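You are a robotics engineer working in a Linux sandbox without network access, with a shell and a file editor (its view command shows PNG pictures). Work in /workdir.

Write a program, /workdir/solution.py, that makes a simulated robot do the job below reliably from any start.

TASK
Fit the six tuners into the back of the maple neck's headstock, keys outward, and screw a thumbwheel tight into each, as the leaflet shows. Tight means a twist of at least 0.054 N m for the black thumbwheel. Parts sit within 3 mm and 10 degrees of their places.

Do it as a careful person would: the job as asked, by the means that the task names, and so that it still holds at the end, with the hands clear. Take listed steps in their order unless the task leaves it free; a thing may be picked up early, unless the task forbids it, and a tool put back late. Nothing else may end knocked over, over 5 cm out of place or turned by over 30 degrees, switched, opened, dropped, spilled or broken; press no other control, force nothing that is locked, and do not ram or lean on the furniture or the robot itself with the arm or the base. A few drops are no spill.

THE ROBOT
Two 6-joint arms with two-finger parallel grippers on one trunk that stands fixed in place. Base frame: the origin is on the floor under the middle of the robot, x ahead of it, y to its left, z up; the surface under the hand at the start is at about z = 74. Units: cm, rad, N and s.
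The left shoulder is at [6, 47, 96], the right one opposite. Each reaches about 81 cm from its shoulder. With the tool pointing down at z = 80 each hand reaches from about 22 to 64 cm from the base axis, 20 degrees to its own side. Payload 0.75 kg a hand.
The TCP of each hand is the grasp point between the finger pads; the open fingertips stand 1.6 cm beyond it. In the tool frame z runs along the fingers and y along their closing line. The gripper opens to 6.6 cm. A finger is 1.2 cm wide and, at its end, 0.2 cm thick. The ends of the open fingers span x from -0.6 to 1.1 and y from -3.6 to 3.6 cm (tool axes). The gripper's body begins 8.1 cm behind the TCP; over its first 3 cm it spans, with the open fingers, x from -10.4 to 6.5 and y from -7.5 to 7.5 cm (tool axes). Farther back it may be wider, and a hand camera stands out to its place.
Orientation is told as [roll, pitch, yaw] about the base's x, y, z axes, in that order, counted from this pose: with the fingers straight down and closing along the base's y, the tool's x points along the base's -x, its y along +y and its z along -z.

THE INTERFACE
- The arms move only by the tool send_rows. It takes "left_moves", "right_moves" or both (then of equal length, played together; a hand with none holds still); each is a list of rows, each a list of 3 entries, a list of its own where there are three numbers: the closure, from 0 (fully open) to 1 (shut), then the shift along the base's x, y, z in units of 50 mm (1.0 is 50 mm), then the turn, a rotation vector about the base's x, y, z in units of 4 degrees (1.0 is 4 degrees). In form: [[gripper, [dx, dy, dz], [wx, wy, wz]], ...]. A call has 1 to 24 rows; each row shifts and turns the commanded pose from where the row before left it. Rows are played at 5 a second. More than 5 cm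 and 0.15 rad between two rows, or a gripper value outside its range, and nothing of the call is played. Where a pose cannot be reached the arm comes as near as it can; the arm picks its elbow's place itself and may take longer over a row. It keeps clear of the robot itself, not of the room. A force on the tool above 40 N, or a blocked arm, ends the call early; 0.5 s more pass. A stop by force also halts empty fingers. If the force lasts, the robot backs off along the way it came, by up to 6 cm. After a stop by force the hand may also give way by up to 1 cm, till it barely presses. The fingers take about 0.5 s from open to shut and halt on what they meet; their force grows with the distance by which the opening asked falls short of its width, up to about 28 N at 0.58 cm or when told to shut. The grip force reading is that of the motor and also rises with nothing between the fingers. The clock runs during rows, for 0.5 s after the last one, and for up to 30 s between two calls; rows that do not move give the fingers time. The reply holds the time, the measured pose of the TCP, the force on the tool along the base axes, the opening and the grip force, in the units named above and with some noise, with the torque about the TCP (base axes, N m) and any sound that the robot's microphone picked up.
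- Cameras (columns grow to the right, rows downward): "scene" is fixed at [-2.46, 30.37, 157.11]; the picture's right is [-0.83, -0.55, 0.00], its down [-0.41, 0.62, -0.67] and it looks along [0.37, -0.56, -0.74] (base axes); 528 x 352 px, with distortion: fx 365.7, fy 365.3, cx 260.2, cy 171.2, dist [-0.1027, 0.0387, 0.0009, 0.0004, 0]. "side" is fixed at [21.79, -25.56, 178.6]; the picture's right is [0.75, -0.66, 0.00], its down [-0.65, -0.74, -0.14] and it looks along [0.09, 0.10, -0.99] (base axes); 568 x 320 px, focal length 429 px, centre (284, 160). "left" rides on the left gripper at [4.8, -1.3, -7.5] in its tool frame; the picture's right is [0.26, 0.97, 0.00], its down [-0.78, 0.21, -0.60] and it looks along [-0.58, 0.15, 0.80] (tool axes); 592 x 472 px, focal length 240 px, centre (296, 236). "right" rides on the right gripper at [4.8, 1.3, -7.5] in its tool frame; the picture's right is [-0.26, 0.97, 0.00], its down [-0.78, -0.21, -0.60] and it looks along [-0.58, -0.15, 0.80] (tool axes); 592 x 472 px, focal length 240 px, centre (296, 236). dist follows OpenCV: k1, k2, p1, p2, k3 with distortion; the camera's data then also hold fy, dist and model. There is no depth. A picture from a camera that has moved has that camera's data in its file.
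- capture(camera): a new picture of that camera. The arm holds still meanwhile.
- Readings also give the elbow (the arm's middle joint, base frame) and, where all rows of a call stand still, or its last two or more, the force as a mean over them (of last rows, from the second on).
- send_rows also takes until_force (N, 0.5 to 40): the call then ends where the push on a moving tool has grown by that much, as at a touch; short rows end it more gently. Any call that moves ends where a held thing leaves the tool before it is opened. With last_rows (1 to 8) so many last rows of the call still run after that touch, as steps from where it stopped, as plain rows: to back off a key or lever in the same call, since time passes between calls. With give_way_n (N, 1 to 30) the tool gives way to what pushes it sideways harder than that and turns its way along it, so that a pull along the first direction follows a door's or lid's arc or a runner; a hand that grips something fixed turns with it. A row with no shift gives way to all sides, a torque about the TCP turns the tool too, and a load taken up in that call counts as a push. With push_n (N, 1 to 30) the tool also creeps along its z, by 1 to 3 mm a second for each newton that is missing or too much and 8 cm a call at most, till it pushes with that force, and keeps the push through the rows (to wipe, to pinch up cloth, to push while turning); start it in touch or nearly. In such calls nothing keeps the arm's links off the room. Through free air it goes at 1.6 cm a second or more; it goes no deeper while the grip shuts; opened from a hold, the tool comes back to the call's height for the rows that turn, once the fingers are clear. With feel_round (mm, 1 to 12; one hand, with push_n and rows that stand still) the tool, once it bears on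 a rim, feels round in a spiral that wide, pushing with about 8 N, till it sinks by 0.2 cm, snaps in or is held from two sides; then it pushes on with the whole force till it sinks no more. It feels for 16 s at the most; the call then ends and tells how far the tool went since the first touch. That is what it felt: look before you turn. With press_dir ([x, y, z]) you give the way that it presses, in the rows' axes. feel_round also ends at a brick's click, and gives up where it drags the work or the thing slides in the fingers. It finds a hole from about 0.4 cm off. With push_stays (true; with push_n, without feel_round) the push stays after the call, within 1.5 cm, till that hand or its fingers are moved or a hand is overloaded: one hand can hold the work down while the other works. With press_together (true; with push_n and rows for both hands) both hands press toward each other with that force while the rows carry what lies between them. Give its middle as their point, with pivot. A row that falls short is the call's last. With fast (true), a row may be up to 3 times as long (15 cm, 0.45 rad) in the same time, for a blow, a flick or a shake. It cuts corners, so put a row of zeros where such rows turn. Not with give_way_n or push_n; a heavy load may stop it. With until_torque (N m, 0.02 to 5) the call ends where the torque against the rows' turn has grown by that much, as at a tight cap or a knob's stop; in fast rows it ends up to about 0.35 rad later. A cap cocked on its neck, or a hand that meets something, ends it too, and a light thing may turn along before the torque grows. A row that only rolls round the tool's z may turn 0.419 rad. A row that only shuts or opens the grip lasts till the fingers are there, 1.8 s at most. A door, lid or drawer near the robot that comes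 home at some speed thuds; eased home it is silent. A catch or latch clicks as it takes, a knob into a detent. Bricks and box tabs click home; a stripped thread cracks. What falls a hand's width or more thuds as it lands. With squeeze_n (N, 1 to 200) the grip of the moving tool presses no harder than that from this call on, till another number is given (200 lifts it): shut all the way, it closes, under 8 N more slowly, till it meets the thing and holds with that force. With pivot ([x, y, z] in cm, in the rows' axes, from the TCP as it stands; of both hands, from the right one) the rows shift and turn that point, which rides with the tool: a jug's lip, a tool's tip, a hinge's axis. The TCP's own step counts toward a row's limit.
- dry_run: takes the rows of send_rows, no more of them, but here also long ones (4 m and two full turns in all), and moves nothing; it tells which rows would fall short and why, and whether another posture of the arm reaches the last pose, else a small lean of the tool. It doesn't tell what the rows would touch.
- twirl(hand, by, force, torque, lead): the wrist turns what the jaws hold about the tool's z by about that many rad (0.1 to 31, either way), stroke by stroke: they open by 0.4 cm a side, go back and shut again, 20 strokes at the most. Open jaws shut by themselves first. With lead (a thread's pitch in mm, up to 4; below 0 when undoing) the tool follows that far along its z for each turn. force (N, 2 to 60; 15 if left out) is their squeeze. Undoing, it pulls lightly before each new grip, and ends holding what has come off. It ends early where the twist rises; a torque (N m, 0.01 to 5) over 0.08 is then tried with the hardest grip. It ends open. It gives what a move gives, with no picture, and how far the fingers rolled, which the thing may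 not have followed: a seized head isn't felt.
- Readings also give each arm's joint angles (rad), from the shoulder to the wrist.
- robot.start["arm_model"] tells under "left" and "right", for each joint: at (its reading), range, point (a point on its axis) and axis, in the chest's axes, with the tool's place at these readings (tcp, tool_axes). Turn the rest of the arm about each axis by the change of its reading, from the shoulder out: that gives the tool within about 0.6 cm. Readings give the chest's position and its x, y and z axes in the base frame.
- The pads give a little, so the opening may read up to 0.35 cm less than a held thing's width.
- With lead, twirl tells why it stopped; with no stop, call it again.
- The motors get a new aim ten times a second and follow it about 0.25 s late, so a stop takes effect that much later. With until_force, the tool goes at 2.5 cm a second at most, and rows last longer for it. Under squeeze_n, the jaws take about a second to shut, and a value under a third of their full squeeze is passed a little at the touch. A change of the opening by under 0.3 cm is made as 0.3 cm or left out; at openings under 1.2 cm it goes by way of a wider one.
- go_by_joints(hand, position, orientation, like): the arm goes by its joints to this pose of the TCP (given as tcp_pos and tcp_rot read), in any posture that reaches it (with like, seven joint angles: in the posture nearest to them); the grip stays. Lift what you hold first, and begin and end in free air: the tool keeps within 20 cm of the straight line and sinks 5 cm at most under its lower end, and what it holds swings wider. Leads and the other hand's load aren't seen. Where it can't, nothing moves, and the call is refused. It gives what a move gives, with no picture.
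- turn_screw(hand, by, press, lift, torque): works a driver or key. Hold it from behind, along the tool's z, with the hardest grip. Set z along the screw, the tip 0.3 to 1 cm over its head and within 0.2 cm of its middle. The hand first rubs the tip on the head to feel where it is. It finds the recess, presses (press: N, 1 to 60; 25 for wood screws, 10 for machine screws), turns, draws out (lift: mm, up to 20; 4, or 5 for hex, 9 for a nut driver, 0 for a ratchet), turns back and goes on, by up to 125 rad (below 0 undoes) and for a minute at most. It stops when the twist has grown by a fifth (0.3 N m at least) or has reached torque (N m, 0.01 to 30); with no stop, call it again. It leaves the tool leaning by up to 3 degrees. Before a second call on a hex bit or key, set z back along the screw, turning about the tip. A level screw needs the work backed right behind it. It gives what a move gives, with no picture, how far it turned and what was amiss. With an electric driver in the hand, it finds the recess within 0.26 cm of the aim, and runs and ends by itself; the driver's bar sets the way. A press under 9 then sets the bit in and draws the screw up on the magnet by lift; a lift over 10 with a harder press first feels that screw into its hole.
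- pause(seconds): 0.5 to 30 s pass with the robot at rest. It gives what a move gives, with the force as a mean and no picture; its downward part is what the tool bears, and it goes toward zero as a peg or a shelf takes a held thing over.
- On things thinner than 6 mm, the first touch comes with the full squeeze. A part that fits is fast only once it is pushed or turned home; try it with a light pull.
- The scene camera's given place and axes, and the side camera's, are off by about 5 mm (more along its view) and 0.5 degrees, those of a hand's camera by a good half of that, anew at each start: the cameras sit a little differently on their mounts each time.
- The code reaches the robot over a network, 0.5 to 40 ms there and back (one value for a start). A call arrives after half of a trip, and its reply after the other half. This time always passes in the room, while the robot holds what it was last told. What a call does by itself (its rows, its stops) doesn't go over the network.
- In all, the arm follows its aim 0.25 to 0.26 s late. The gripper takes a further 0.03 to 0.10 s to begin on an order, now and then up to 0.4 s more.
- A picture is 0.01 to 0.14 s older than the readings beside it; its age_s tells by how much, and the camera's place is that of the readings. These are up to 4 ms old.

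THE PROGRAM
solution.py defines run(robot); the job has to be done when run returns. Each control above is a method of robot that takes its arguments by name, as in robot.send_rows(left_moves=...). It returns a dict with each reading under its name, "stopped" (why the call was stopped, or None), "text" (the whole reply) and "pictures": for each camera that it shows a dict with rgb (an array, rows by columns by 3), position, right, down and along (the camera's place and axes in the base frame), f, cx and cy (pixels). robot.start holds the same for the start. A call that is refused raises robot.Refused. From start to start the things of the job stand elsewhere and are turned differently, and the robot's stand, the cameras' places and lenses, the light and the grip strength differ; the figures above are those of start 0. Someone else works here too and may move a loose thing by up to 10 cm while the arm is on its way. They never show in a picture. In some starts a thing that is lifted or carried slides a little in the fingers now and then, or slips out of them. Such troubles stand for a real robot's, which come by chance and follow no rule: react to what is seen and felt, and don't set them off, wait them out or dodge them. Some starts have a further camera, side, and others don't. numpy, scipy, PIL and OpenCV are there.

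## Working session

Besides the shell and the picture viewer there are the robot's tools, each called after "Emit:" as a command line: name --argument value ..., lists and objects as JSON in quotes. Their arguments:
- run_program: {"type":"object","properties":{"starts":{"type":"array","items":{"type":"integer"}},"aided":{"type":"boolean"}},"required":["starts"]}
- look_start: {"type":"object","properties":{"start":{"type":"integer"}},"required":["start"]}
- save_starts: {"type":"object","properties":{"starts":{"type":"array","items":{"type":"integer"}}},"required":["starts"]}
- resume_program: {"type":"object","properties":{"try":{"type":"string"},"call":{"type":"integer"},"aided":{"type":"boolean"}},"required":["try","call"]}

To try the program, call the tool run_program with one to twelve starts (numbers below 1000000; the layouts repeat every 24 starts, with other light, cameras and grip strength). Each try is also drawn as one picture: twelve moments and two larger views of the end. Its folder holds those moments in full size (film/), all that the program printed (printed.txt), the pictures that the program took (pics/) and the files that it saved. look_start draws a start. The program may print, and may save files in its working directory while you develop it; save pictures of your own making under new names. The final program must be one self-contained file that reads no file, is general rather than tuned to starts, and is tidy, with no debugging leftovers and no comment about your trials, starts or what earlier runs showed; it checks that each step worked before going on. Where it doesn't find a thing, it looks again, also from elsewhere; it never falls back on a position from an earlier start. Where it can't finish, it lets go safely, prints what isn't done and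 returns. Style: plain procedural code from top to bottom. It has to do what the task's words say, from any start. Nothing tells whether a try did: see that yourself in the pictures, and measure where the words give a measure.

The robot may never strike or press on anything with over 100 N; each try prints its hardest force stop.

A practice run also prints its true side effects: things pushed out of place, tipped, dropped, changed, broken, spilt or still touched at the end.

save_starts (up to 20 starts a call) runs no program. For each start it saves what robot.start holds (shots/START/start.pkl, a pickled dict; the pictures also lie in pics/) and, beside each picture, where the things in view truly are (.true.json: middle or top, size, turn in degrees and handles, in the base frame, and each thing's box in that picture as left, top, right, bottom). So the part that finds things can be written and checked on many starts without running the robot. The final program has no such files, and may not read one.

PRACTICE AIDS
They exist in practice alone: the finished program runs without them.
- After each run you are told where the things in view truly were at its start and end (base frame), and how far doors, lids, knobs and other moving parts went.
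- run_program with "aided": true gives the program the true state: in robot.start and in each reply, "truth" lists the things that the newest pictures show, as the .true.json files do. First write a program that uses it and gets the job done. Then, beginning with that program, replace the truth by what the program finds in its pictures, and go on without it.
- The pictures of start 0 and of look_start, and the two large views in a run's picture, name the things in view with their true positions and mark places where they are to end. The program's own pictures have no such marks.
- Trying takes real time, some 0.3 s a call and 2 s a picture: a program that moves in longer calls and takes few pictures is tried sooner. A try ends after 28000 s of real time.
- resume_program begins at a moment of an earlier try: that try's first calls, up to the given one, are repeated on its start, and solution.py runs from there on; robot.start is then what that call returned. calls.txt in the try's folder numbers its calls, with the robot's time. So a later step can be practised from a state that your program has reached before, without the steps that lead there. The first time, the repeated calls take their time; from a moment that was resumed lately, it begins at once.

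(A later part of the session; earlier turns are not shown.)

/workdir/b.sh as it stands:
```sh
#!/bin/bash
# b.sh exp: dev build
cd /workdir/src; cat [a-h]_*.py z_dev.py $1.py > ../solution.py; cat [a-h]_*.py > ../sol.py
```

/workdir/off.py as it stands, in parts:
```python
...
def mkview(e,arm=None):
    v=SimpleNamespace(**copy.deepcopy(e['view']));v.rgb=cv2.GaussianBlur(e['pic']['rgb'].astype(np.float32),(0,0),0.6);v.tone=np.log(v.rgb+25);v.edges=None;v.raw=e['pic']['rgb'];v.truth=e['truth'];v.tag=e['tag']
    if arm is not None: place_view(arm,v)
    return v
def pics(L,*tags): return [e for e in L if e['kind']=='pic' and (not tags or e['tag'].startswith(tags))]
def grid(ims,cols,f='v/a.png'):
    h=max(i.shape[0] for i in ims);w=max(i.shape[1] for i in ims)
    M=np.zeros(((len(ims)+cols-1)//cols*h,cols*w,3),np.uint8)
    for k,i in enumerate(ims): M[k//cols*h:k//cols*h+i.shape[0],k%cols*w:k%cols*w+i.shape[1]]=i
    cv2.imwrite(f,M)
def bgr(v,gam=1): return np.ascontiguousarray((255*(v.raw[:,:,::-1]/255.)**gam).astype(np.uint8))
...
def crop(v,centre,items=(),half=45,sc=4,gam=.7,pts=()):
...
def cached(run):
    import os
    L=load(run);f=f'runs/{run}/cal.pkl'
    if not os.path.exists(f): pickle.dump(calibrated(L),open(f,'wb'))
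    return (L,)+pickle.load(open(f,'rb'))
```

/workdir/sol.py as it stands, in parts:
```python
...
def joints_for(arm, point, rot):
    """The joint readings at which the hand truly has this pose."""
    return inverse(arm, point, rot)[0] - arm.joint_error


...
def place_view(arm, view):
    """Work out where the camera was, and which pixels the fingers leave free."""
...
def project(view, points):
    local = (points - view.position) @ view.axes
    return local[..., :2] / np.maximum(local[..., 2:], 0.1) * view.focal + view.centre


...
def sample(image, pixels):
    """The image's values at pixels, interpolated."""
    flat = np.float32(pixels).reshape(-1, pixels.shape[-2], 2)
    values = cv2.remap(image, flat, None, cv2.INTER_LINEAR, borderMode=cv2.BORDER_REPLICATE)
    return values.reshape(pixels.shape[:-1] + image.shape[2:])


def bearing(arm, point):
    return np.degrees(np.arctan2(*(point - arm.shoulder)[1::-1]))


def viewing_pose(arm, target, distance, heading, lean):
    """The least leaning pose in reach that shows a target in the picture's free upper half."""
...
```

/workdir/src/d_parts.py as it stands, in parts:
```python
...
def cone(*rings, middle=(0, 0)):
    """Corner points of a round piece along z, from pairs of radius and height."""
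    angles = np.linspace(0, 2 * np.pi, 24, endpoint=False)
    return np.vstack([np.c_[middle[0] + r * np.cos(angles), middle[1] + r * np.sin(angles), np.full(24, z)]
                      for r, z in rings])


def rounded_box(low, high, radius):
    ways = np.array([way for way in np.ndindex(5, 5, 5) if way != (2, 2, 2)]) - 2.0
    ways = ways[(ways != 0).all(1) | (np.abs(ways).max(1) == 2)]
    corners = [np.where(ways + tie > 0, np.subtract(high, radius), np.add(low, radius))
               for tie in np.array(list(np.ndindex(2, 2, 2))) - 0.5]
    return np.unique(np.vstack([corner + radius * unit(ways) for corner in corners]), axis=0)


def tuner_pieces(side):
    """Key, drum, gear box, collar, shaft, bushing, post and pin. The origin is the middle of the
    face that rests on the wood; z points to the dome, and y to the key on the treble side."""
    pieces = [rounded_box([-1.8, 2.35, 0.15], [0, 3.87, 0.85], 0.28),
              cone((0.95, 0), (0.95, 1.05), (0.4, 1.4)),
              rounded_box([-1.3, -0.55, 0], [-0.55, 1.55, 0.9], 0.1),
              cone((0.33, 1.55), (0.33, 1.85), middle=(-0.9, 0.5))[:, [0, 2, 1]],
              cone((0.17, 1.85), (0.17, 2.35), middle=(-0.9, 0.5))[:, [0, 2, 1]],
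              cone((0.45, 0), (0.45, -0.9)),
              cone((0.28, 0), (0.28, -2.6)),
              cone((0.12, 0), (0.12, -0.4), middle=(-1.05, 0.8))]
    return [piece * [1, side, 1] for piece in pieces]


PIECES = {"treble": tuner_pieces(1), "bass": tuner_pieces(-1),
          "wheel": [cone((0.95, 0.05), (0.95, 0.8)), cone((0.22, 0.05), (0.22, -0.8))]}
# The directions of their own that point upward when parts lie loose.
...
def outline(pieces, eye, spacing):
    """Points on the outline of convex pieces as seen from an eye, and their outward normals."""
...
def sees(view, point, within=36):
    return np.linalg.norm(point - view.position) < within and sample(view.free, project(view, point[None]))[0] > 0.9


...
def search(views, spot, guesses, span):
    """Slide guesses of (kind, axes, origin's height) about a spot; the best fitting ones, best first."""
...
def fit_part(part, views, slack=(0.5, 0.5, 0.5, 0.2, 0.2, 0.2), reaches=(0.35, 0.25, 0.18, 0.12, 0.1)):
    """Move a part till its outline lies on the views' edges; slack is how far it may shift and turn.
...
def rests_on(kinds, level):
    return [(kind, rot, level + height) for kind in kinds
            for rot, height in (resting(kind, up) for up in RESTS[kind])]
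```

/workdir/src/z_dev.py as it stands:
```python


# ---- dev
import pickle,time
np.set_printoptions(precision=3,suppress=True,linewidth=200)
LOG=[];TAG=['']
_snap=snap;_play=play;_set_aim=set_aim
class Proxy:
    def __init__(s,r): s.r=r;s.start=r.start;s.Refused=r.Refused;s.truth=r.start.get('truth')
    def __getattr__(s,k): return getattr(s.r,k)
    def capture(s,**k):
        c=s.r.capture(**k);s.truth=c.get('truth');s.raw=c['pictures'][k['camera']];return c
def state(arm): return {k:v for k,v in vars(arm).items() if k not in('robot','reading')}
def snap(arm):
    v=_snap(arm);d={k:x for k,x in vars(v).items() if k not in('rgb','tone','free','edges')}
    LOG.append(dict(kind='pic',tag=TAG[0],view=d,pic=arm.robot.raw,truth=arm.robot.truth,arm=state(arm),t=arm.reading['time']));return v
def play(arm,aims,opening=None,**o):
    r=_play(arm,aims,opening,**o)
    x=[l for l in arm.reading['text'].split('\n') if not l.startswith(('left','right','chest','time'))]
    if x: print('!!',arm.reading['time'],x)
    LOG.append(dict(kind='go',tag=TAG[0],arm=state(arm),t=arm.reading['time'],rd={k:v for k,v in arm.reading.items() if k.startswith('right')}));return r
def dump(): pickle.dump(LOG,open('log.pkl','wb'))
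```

```bash
cd /workdir; python3 - <<'EOF'
s=open('src/d_parts.py').read()
a=s.index('    pieces = [rounded_box');b=s.index('    return [piece * [1, side, 1]')
s=s[:a]+'''    pieces = [rounded_box([-1.84, 2.3, 0.13], [-0.02, 3.9, 0.83], 0.32),
              cone((0.94, 0), (0.94, 1.02), (0.37, 1.4)),
              rounded_box([-1.32, -0.72, 0], [-0.6, 1.45, 0.92], 0.1),
              cone((0.37, 1.45), (0.37, 1.7), middle=(-0.93, 0.48))[:, [0, 2, 1]],
              cone((0.19, 1.7), (0.19, 2.3), middle=(-0.93, 0.48))[:, [0, 2, 1]],
              cone((0.47, 0), (0.47, -0.87)),
              cone((0.26, 0), (0.26, -2.55)),
              cone((0.12, 0), (0.12, -0.37), middle=(-1.03, 0.82))]
'''+s[b:]
open('src/d_parts.py','w').write(s)
EOF
./b.sh x1; cat > t29.py <<'EOF'
from off import *
m=dict(r=.95,z0=.05,rt=.9,zc=.72,rs=.22)
def setm(m):
    g=SimpleNamespace(**m);PIECES['wheel']=[cone((g.r,g.z0),(g.r,g.zc),(g.rt,.8)),cone((g.rs,g.z0),(g.rs,-.8))]
D=[];ims=[]
for s in (0,12,15,2,4,19):
    L,arm,head=cached(f'018_start{s}');P=pics(L,'wheel')
    for k in range(0,len(P),2):
        V=[mkview(e,arm) for e in P[k:k+2]]
        T=[t for t in V[0].truth if 'black' in t['name']]
        t=min(T,key=lambda t:sum(np.linalg.norm(project(v,np.array(t['centre']))-[296,128]) for v in V))
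        c=np.array(t['centre'])
        F=search(V,c,rests_on(('wheel',),74)+[('wheel',np.eye(3),75.55)],1.5)
        R=sorted([fit_part(f,V) for f in F],key=lambda p:-p.score);b=R[0]
        print(s,c,t['tilt'],[(round(float(f.score),2),round(f.rot[2,2],1)) for f in F],[(round(float(f.score),2),round(float(f.rot[2,2]),1)) for f in R],b.point,b.rot[2]) if 0 else print(s,c,t['tilt'],np.array([[f.score,f.rot[2,2]] for f in F[:3]]).ravel().round(2),np.array([[f.score,f.rot[2,2],f.point[2]] for f in R[:3]]).ravel().round(2),b.point,b.rot[2])
        D.append([b,V,t['tilt']>3 or c[2]>75])
        ims+=[crop(v,b.point,pts=[b.point+outline(PIECES[b.kind],(v.position-b.point)@b.rot,.14)[0]@b.rot.T],half=30,sc=3) for v in V[:2]]
grid(ims,9)
def total(upd=False):
    s=0
    for d in D:
        b,V,lying=d
        r=fit_part(b,V,reaches=(.3,.2,.12,.1) if upd else(.12,.1));s+=r.score
        if upd: d[0]=r
    return s/len(D)
setm(m);total(True);best=total();print(best)
for rnd,st in enumerate((.05,.04,.03,.02)):
    for k in m:
        sc=[]
        for d in(-st,st):
            setm(dict(m,**{k:m[k]+d}));sc.append(total())
        cur=sc[0]+sc[1]-2*best
        d=np.clip(-st*(sc[1]-sc[0])/(2*cur),-1.5*st,1.5*st) if cur<0 else st*np.sign(sc[1]-sc[0])*(max(sc)>best+.001)
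        m[k]+=d;setm(m);best=total()
    total(True);best=total();print(best,{k:round(float(v),2) for k,v in m.items()},flush=True)
for b,V,lying in D: print(b.score.round(2),b.point,b.rot[2])
EOF
time python3 t29.py
```

```text
0 [ 29.  -15.8  74.8] 0 [ 0.61  1.    0.6   0.65  0.54 -1.  ] [ 0.91  1.   74.67  0.9   1.   74.72  0.89 -1.   75.48] [ 28.855 -15.784  74.667] [0.054 0.002 0.999]
0 [ 46.5 -18.2  74.8] 0 [ 0.66  1.    0.65  0.65  0.56 -1.  ] [ 0.88  1.   74.74  0.84  0.67 74.92  0.81  1.   74.89] [ 46.39  -18.22   74.737] [ 0.056 -0.02   0.998]
0 [ 29.2 -19.9  74.8] 0 [ 0.6   0.65  0.59  1.    0.53 -1.  ] [ 0.89  1.   74.72  0.88 -1.   75.53  0.88  1.   74.77] [ 29.112 -19.91   74.721] [ 0.045 -0.011  0.999]
12 [ 29.2 -15.6  74.8] 0 [ 0.57  1.    0.56  0.65  0.51 -1.  ] [ 0.9   1.   74.81  0.87  0.99 74.92  0.85  0.67 74.96] [ 28.314 -14.983  74.807] [0.034 0.029 0.999]
12 [ 39.2 -40.6  74.8] 0 [ 0.64  1.    0.6   0.65  0.52 -1.  ] [ 0.89  1.   74.86  0.84  0.62 75.02  0.77  1.   74.96] [ 38.549 -40.371  74.857] [ 0.049 -0.024  0.999]
12 [ 33.5 -37.   74.8] 0 [ 0.61  1.    0.55  0.65  0.52 -1.  ] [ 0.91  1.   74.81  0.91  1.   74.86  0.9  -1.   75.61] [ 32.84  -36.675  74.806] [ 0.053 -0.016  0.998]
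15 [ 43.  -21.3  74.9] 90 [0.55 0.65 0.53 1.   0.52 0.  ] [ 0.76  0.05 74.79  0.63  0.61 74.72  0.61 -1.   74.88] [ 43.703 -21.154  74.79 ] [ 0.998 -0.028  0.055]
15 [ 40.2 -40.1  74.8] 0 [ 0.65  1.    0.61  0.65  0.54 -1.  ] [ 0.83  0.99 74.68  0.79  0.55 74.91  0.72  0.98 74.99] [ 41.058 -40.052  74.682] [ 0.105 -0.037  0.994]
15 [ 33.2 -38.8  74.8] 0 [ 0.63  1.    0.61  0.65  0.53 -1.  ] [ 0.83  1.   74.72  0.81  0.55 74.94  0.72  0.99 74.99] [ 34.024 -38.761  74.72 ] [ 0.089 -0.018  0.996]
2 [ 41.7 -11.6  74.8] 0 [ 0.62  1.    0.59  0.65  0.52 -1.  ] [ 0.83  1.   74.86  0.82  0.99 74.81  0.79  0.57 75.01] [ 42.133 -11.344  74.858] [ 0.073 -0.022  0.997]
2 [ 54.4 -40.1  74.8] 0 [ 0.64  1.    0.61  0.65  0.53 -1.  ] [ 0.86  0.99 74.76  0.86  0.99 74.81  0.86 -0.99 75.58] [ 54.936 -39.918  74.756] [ 0.112 -0.003  0.994]
2 [ 54.5 -20.4  74.8] 0 [ 0.63  0.65  0.6   1.    0.53 -1.  ] [ 0.84  1.   74.71  0.81  0.57 74.9   0.7  -1.   75.14] [ 54.941 -20.205  74.706] [ 0.085 -0.031  0.996]
4 [ 34.  -29.1  75.6] 3 [0.54 1.   0.47 1.   0.44 0.65] [ 0.89  0.99 75.37  0.88  0.99 75.32  0.8   0.7  75.5 ] [ 33.964 -29.762  75.373] [ 0.096 -0.037  0.995]
4 [ 29.  -26.9  74.8] 0 [ 0.61  1.    0.58  0.65  0.53 -1.  ] [ 0.91  1.   74.69  0.9  -1.   75.51  0.85  0.68 74.86] [ 28.922 -27.517  74.695] [ 0.079 -0.027  0.997]
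4 [ 46.  -42.   74.8] 0 [ 0.67  0.65  0.63  1.    0.56 -1.  ] [ 0.85  1.   74.53  0.83 -1.   75.33  0.81  0.6  74.75] [ 45.775 -42.807  74.534] [ 0.077 -0.058  0.995]
19 [ 30.6 -29.2  74.8] 0 [0.61 1.   0.57 0.65 0.48 1.  ] [ 0.85  0.99 74.8   0.82  0.7  75.01  0.7  -1.   74.92] [ 30.85  -29.033  74.8  ] [0.107 0.003 0.994]
19 [ 32.7 -49.2  74.8] 0 [ 0.63  1.    0.63  0.65  0.52 -1.  ] [ 0.88  0.99 74.77  0.88  1.   74.71  0.87 -1.   75.56] [ 32.896 -49.059  74.772] [ 0.047 -0.097  0.994]
19 [ 34.3 -19.4  74.8] 0 [0.63 1.   0.59 0.65 0.49 1.  ] [ 0.85  0.99 74.8   0.83  1.   74.88  0.81  0.57 74.99] [ 34.554 -19.243  74.802] [ 0.102 -0.     0.995]
0.8973368326079725
0.9397947737381 {'r': 0.92, 'z0': 0.09, 'rt': 0.83, 'zc': 0.74, 'rs': 0.16}
0.9413601036511713 {'r': 0.93, 'z0': 0.13, 'rt': 0.85, 'zc': 0.76, 'rs': 0.16}
0.9410989393290792 {'r': 0.93, 'z0': 0.14, 'rt': 0.85, 'zc': 0.75, 'rs': 0.16}
0.9426623885657828 {'r': 0.93, 'z0': 0.14, 'rt': 0.85, 'zc': 0.75, 'rs': 0.16}
0.93 [ 28.864 -15.767  74.696] [0.059 0.044 0.997]
0.94 [ 46.38  -18.209  74.793] [0.04  0.005 0.999]
0.92 [ 29.117 -19.877  74.724] [0.023 0.053 0.998]
0.94 [ 28.296 -14.985  74.845] [0.002 0.002 1.   ]
0.96 [ 38.529 -40.357  74.931] [0.024 0.005 1.   ]
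0.96 [ 32.816 -36.666  74.874] [0.024 0.007 1.   ]
0.8 [ 43.708 -21.209  74.882] [ 0.998 -0.055 -0.02 ]
0.96 [ 41.024 -40.061  74.807] [ 0.071 -0.06   0.996]
0.96 [ 33.985 -38.77   74.84 ] [ 0.032 -0.026  0.999]
0.95 [ 42.15  -11.308  74.901] [0.113 0.024 0.993]
0.97 [ 54.91  -39.934  74.878] [ 0.102 -0.04   0.994]
0.94 [ 54.921 -20.193  74.791] [ 0.06  -0.015  0.998]
0.95 [ 33.967 -29.728  75.413] [0.094 0.03  0.995]
0.95 [ 28.898 -27.499  74.711] [0.045 0.013 0.999]
0.97 [ 45.74  -42.804  74.642] [ 0.036 -0.052  0.998]
0.95 [ 30.808 -29.034  74.899] [0.042 0.007 0.999]
0.97 [ 32.941 -49.079  74.81 ] [ 0.11  -0.139  0.984]
0.96 [ 34.522 -19.249  74.891] [ 0.061 -0.003  0.998]
real	0m6.182s
user	0m6.045s
sys	0m0.336s
```

View /workdir/v/a.png

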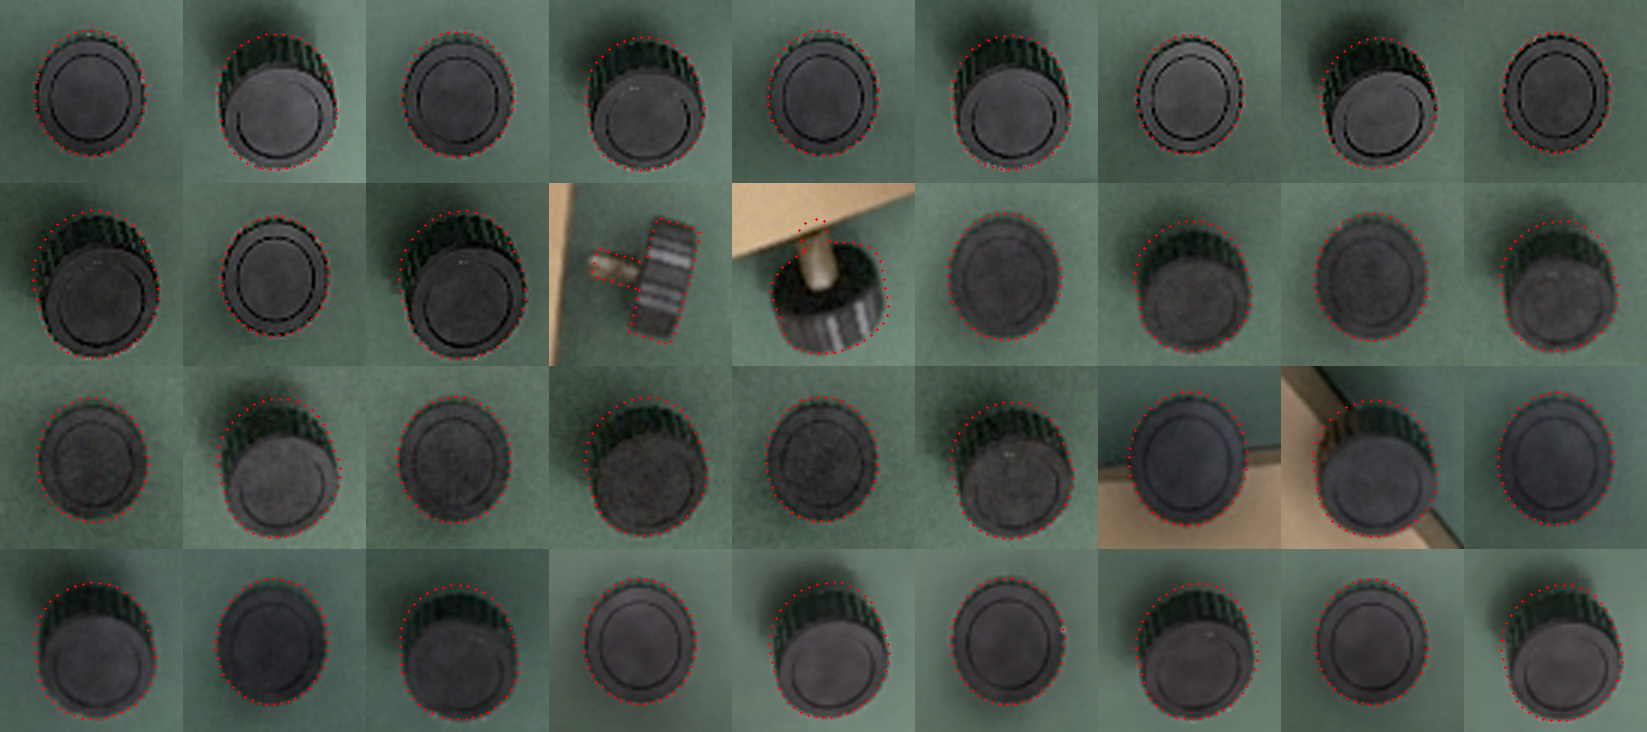

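```bash
cd /workdir; sed -i 's/\[cone((0.95, 0.05), (0.95, 0.8)), cone((0.22, 0.05), (0.22, -0.8))\]/[cone((0.93, 0.14), (0.93, 0.75), (0.85, 0.8)), cone((0.19, 0.14), (0.19, -0.8))]/' src/d_parts.py; ./b.sh x1; cat > t30.py <<'EOF'
from off import *
for s in(0,12,15,2,4,19):
    L,arm,head=cached(f'018_start{s}');V=[mkview(e,arm) for e in pics(L,'survey')];O=head.point
    def col(d,z):
        X=np.r_[O[:2]+d,z];c=np.array([sample(cv2.blur(v.rgb,(3,3)),project(v,X[None]))[0] for v in V if sees(v,X,45)])
        t=np.log(c+8);return np.median(np.c_[t[:,0]-t[:,1],t[:,2]-t[:,1]],0)
    m=col([-14,-48],74)
    print(s,'mat',m.round(2),*[f'{n} {(col(d,z)-m).round(2)}' for n,d,z in(('wblock',[-16,-22],75.6),('tan',[-28.9,-30],74),('cradle',[-4.6,-35],75),('neck',[0,0],78.6),('grey',[-14,16.5],74),('floor',[-33,-15],74),('table',[-10,-64],74))])
EOF
python3 t30.py 2>&1 | grep -v Warn
```

```text
0 mat [-0.27 -0.17] wblock [ 0.48 -0.15] tan [ 0.35 -0.02] cradle [0.02 0.01] neck [ 0.5 -0.3] grey [0.24 0.17] floor [0.32 0.08] table [0.27 0.11]
12 mat [-0.26 -0.2 ] wblock [ 0.48 -0.16] tan [ 0.34 -0.03] cradle [0.02 0.02] neck [ 0.5  -0.32] grey [0.24 0.16] floor [0.29 0.13] table [0.27 0.11]
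15 mat [-0.27 -0.2 ] wblock [ 0.51 -0.15] tan [0.36 0.01] cradle [0.06 0.01] neck [ 0.52 -0.28] grey [0.26 0.18] floor [0.31 0.03] table [0.29 0.12]
Traceback (most recent call last):
  File "/workdir/t30.py", line 8, in <module>
    print(s,'mat',m.round(2),*[f'{n} {(col(d,z)-m).round(2)}' for n,d,z in(('wblock',[-16,-22],75.6),('tan',[-28.9,-30],74),('cradle',[-4.6,-35],75),('neck',[0,0],78.6),('grey',[-14,16.5],74),('floor',[-33,-15],74),('table',[-10,-64],74))])
                                       ~~~^^^^^
  File "/workdir/t30.py", line 6, in col
    t=np.log(c+8);return np.median(np.c_[t[:,0]-t[:,1],t[:,2]-t[:,1]],0)
                                         ~^^^^^
IndexError: too many indices for array: array is 1-dimensional, but 2 were indexed
```

```bash
cd /workdir; cat > t30.py <<'EOF'
from off import *
def warm(view):
    t=np.log(view.rgb+8);w=t[...,0]-t[...,2];green=(t[...,1]-t[...,0]>.12)&(view.free>0)
    return w-np.median(w[green])
ims=[]
for s in(0,12,15,2,4,19):
    L,arm,head=cached(f'018_start{s}');V=[mkview(e,arm) for e in pics(L,'survey','head','find')];O=head.point
    x,y=np.meshgrid(np.arange(-34,12,.25),np.arange(-58,24,.25),indexing='ij')
    W=[warm(v) for v in V];t0=time.time()
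    H=np.full(x.shape,74.)
    M=[np.float32(w>.5)*2-1 for w in W]
    M=[cv2.morphologyEx(m,cv2.MORPH_CLOSE,np.ones((3,3),np.uint8))*v.free for m,v in zip(M,V)]
    alive=np.ones(x.shape,bool)
    for z in np.arange(74.4,80.1,.4):
        X=np.dstack([x+O[0],y+O[1],x*0+z]);yes=0;no=0
        for v,m in zip(V,M):
            val=sample(m,project(v,X));yes=yes+(val>.5);no=no+(val<-.5)
        H[(no<=.2*yes)]=z
    print(time.time()-t0)
    ims.append(cv2.resize(cv2.applyColorMap(np.uint8((H-74)*42),cv2.COLORMAP_JET),None,fx=1.8,fy=1.8,interpolation=0))
    if s in(12,2,4): ims.append(cv2.resize(cv2.cvtColor(np.uint8(np.clip(W[10]*255,0,255)*(1-.5*(W[10]<.5))),cv2.COLOR_GRAY2BGR)[:331],(590,331)))
grid(ims,3)
EOF
python3 t30.py 2>&1 | grep -v Warn
```

```text
0.4562854766845703
0.416898250579834
0.4045522212982178
0.4228026866912842
0.4213416576385498
0.4317750930786133
```

View /workdir/v/a.png

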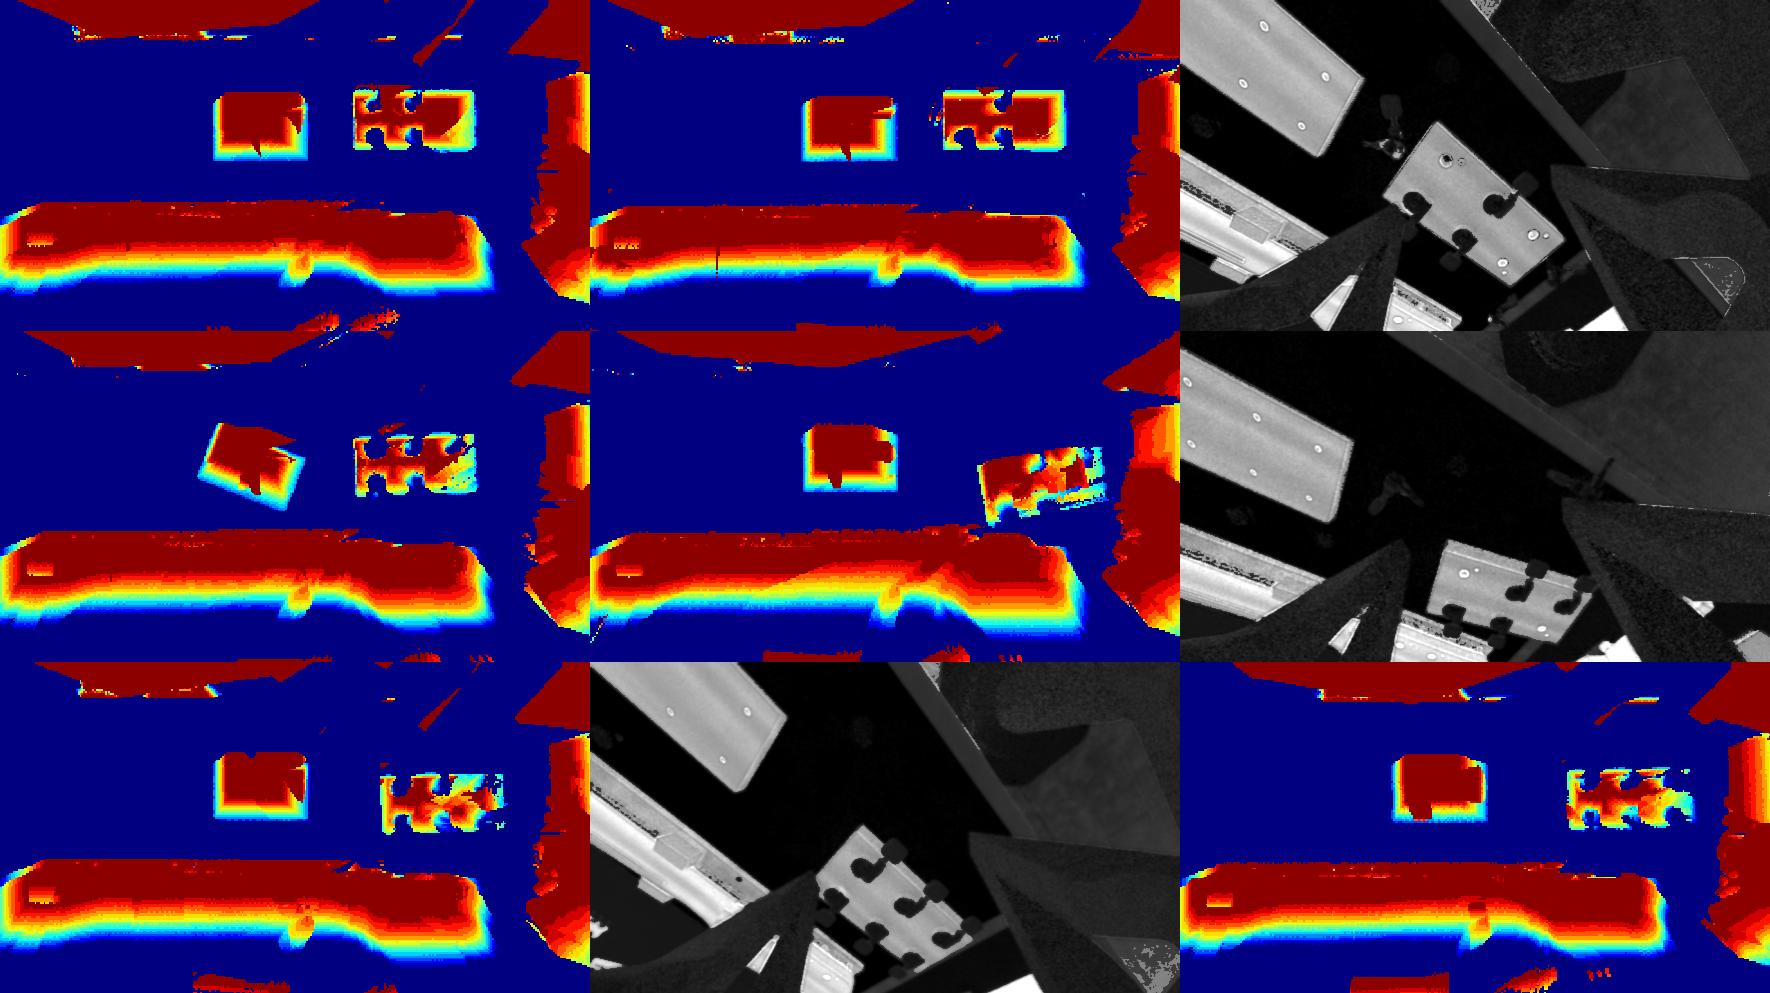

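```bash
cd /workdir; cat > t31.py <<'EOF'
from off import *
L,arm,head=cached('018_start0');O=head.point
V=[mkview(e,arm) for e in pics(L,'head')];S=[mkview(e,arm) for e in pics(L,'survey')]
BOX=[([-4.9,-51,74],[4.9,9,75.2]),([-4.4,-8,77.1],[4.4,9.5,78.6]),([-3,-50,76.3],[3,-8,78.9]),([-4.3,-15.2,75.2],[4.3,-12,78.3])]
ims=[]
for v in (V[3],V[2],V[6],S[4],S[7],V[0]):
    im=bgr(v,.6)
    for lo,hi in BOX:
        C=np.array([np.where(s,hi,lo) for s in np.ndindex(2,2,2)],float)+[O[0],O[1],0]
        for i in range(8):
            for j in(1,2,4):
                if not i&j:
                    P=C[i]+np.linspace(0,1,40)[:,None]*(C[i|j]-C[i]);P=P[((P-v.position)@v.axes)[:,2]>2]
                    if len(P): cv2.polylines(im,[np.int32(project(v,P)*8)],False,(255,0,0) if lo[2]==74 else (0,0,255),1,cv2.LINE_AA,3)
    ims.append(im[:330])
grid(ims,3)
EOF
python3 t31.py
```

```text
(no output)
```

View /workdir/v/a.png

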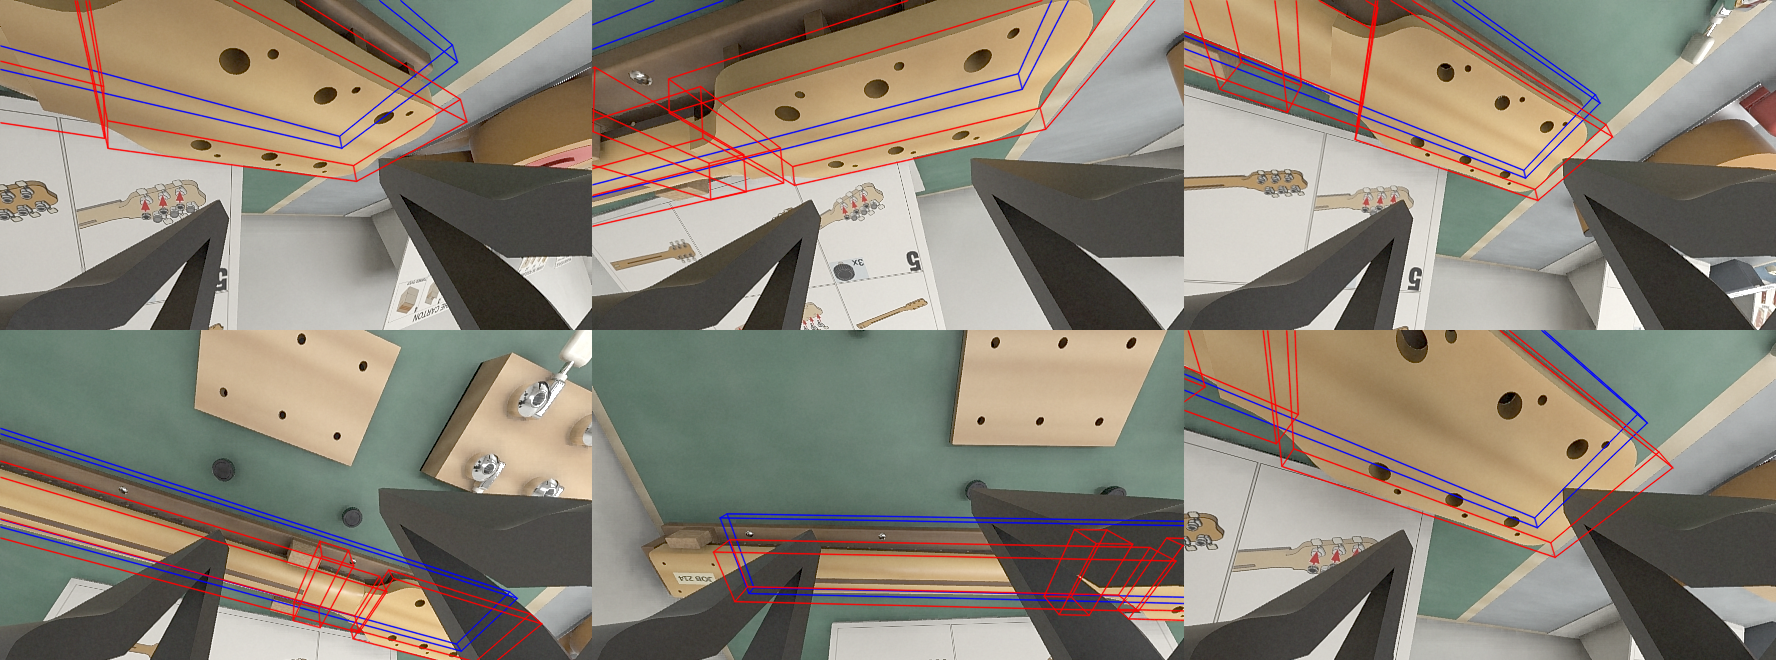

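```bash
cd /workdir; cat > t32.py <<'EOF'
from off import *
ims=[]
for s in(0,2):
  L,arm,head=cached(f'018_start{s}');O=head.point;v0=mkview(pics(L,'survey')[0],arm)
  x,y=np.meshgrid(np.arange(-34,8,.25),np.arange(-58,24,.25),indexing='ij');X=np.dstack([x+O[0],y+O[1],x*0+75.3])
  for cols,rows,d,lean in(((-11,-25),(14,3,-8,-20,-32,-44),26,-5),((-12,-26),(14,4,-6,-17,-29,-42),26,5),((-11,-24),(14,4,-6,-17,-29,-42),28,12)):
    n=0
    for a in cols:
        for b in rows:
            T=np.array([O[0]+a,O[1]+b,74]);p,R=viewing_pose(arm,T,d,bearing(arm,T),lean)
            v=copy.copy(v0);v.q=joints_for(arm,p,R);place_view(arm,v)
            n=n+((sample(v.free,project(v,X))>.9)&(np.linalg.norm(X-v.position,axis=2)<36))
    im=cv2.applyColorMap(np.uint8(np.minimum(n,6)*42),cv2.COLORMAP_JET);cv2.rectangle(im,(24,20),(290,118),(255,255,255))
    ims.append(cv2.resize(im,None,fx=1.6,fy=1.6,interpolation=0))
grid(ims,3)
EOF
python3 t32.py
```

```text
(no output)
```

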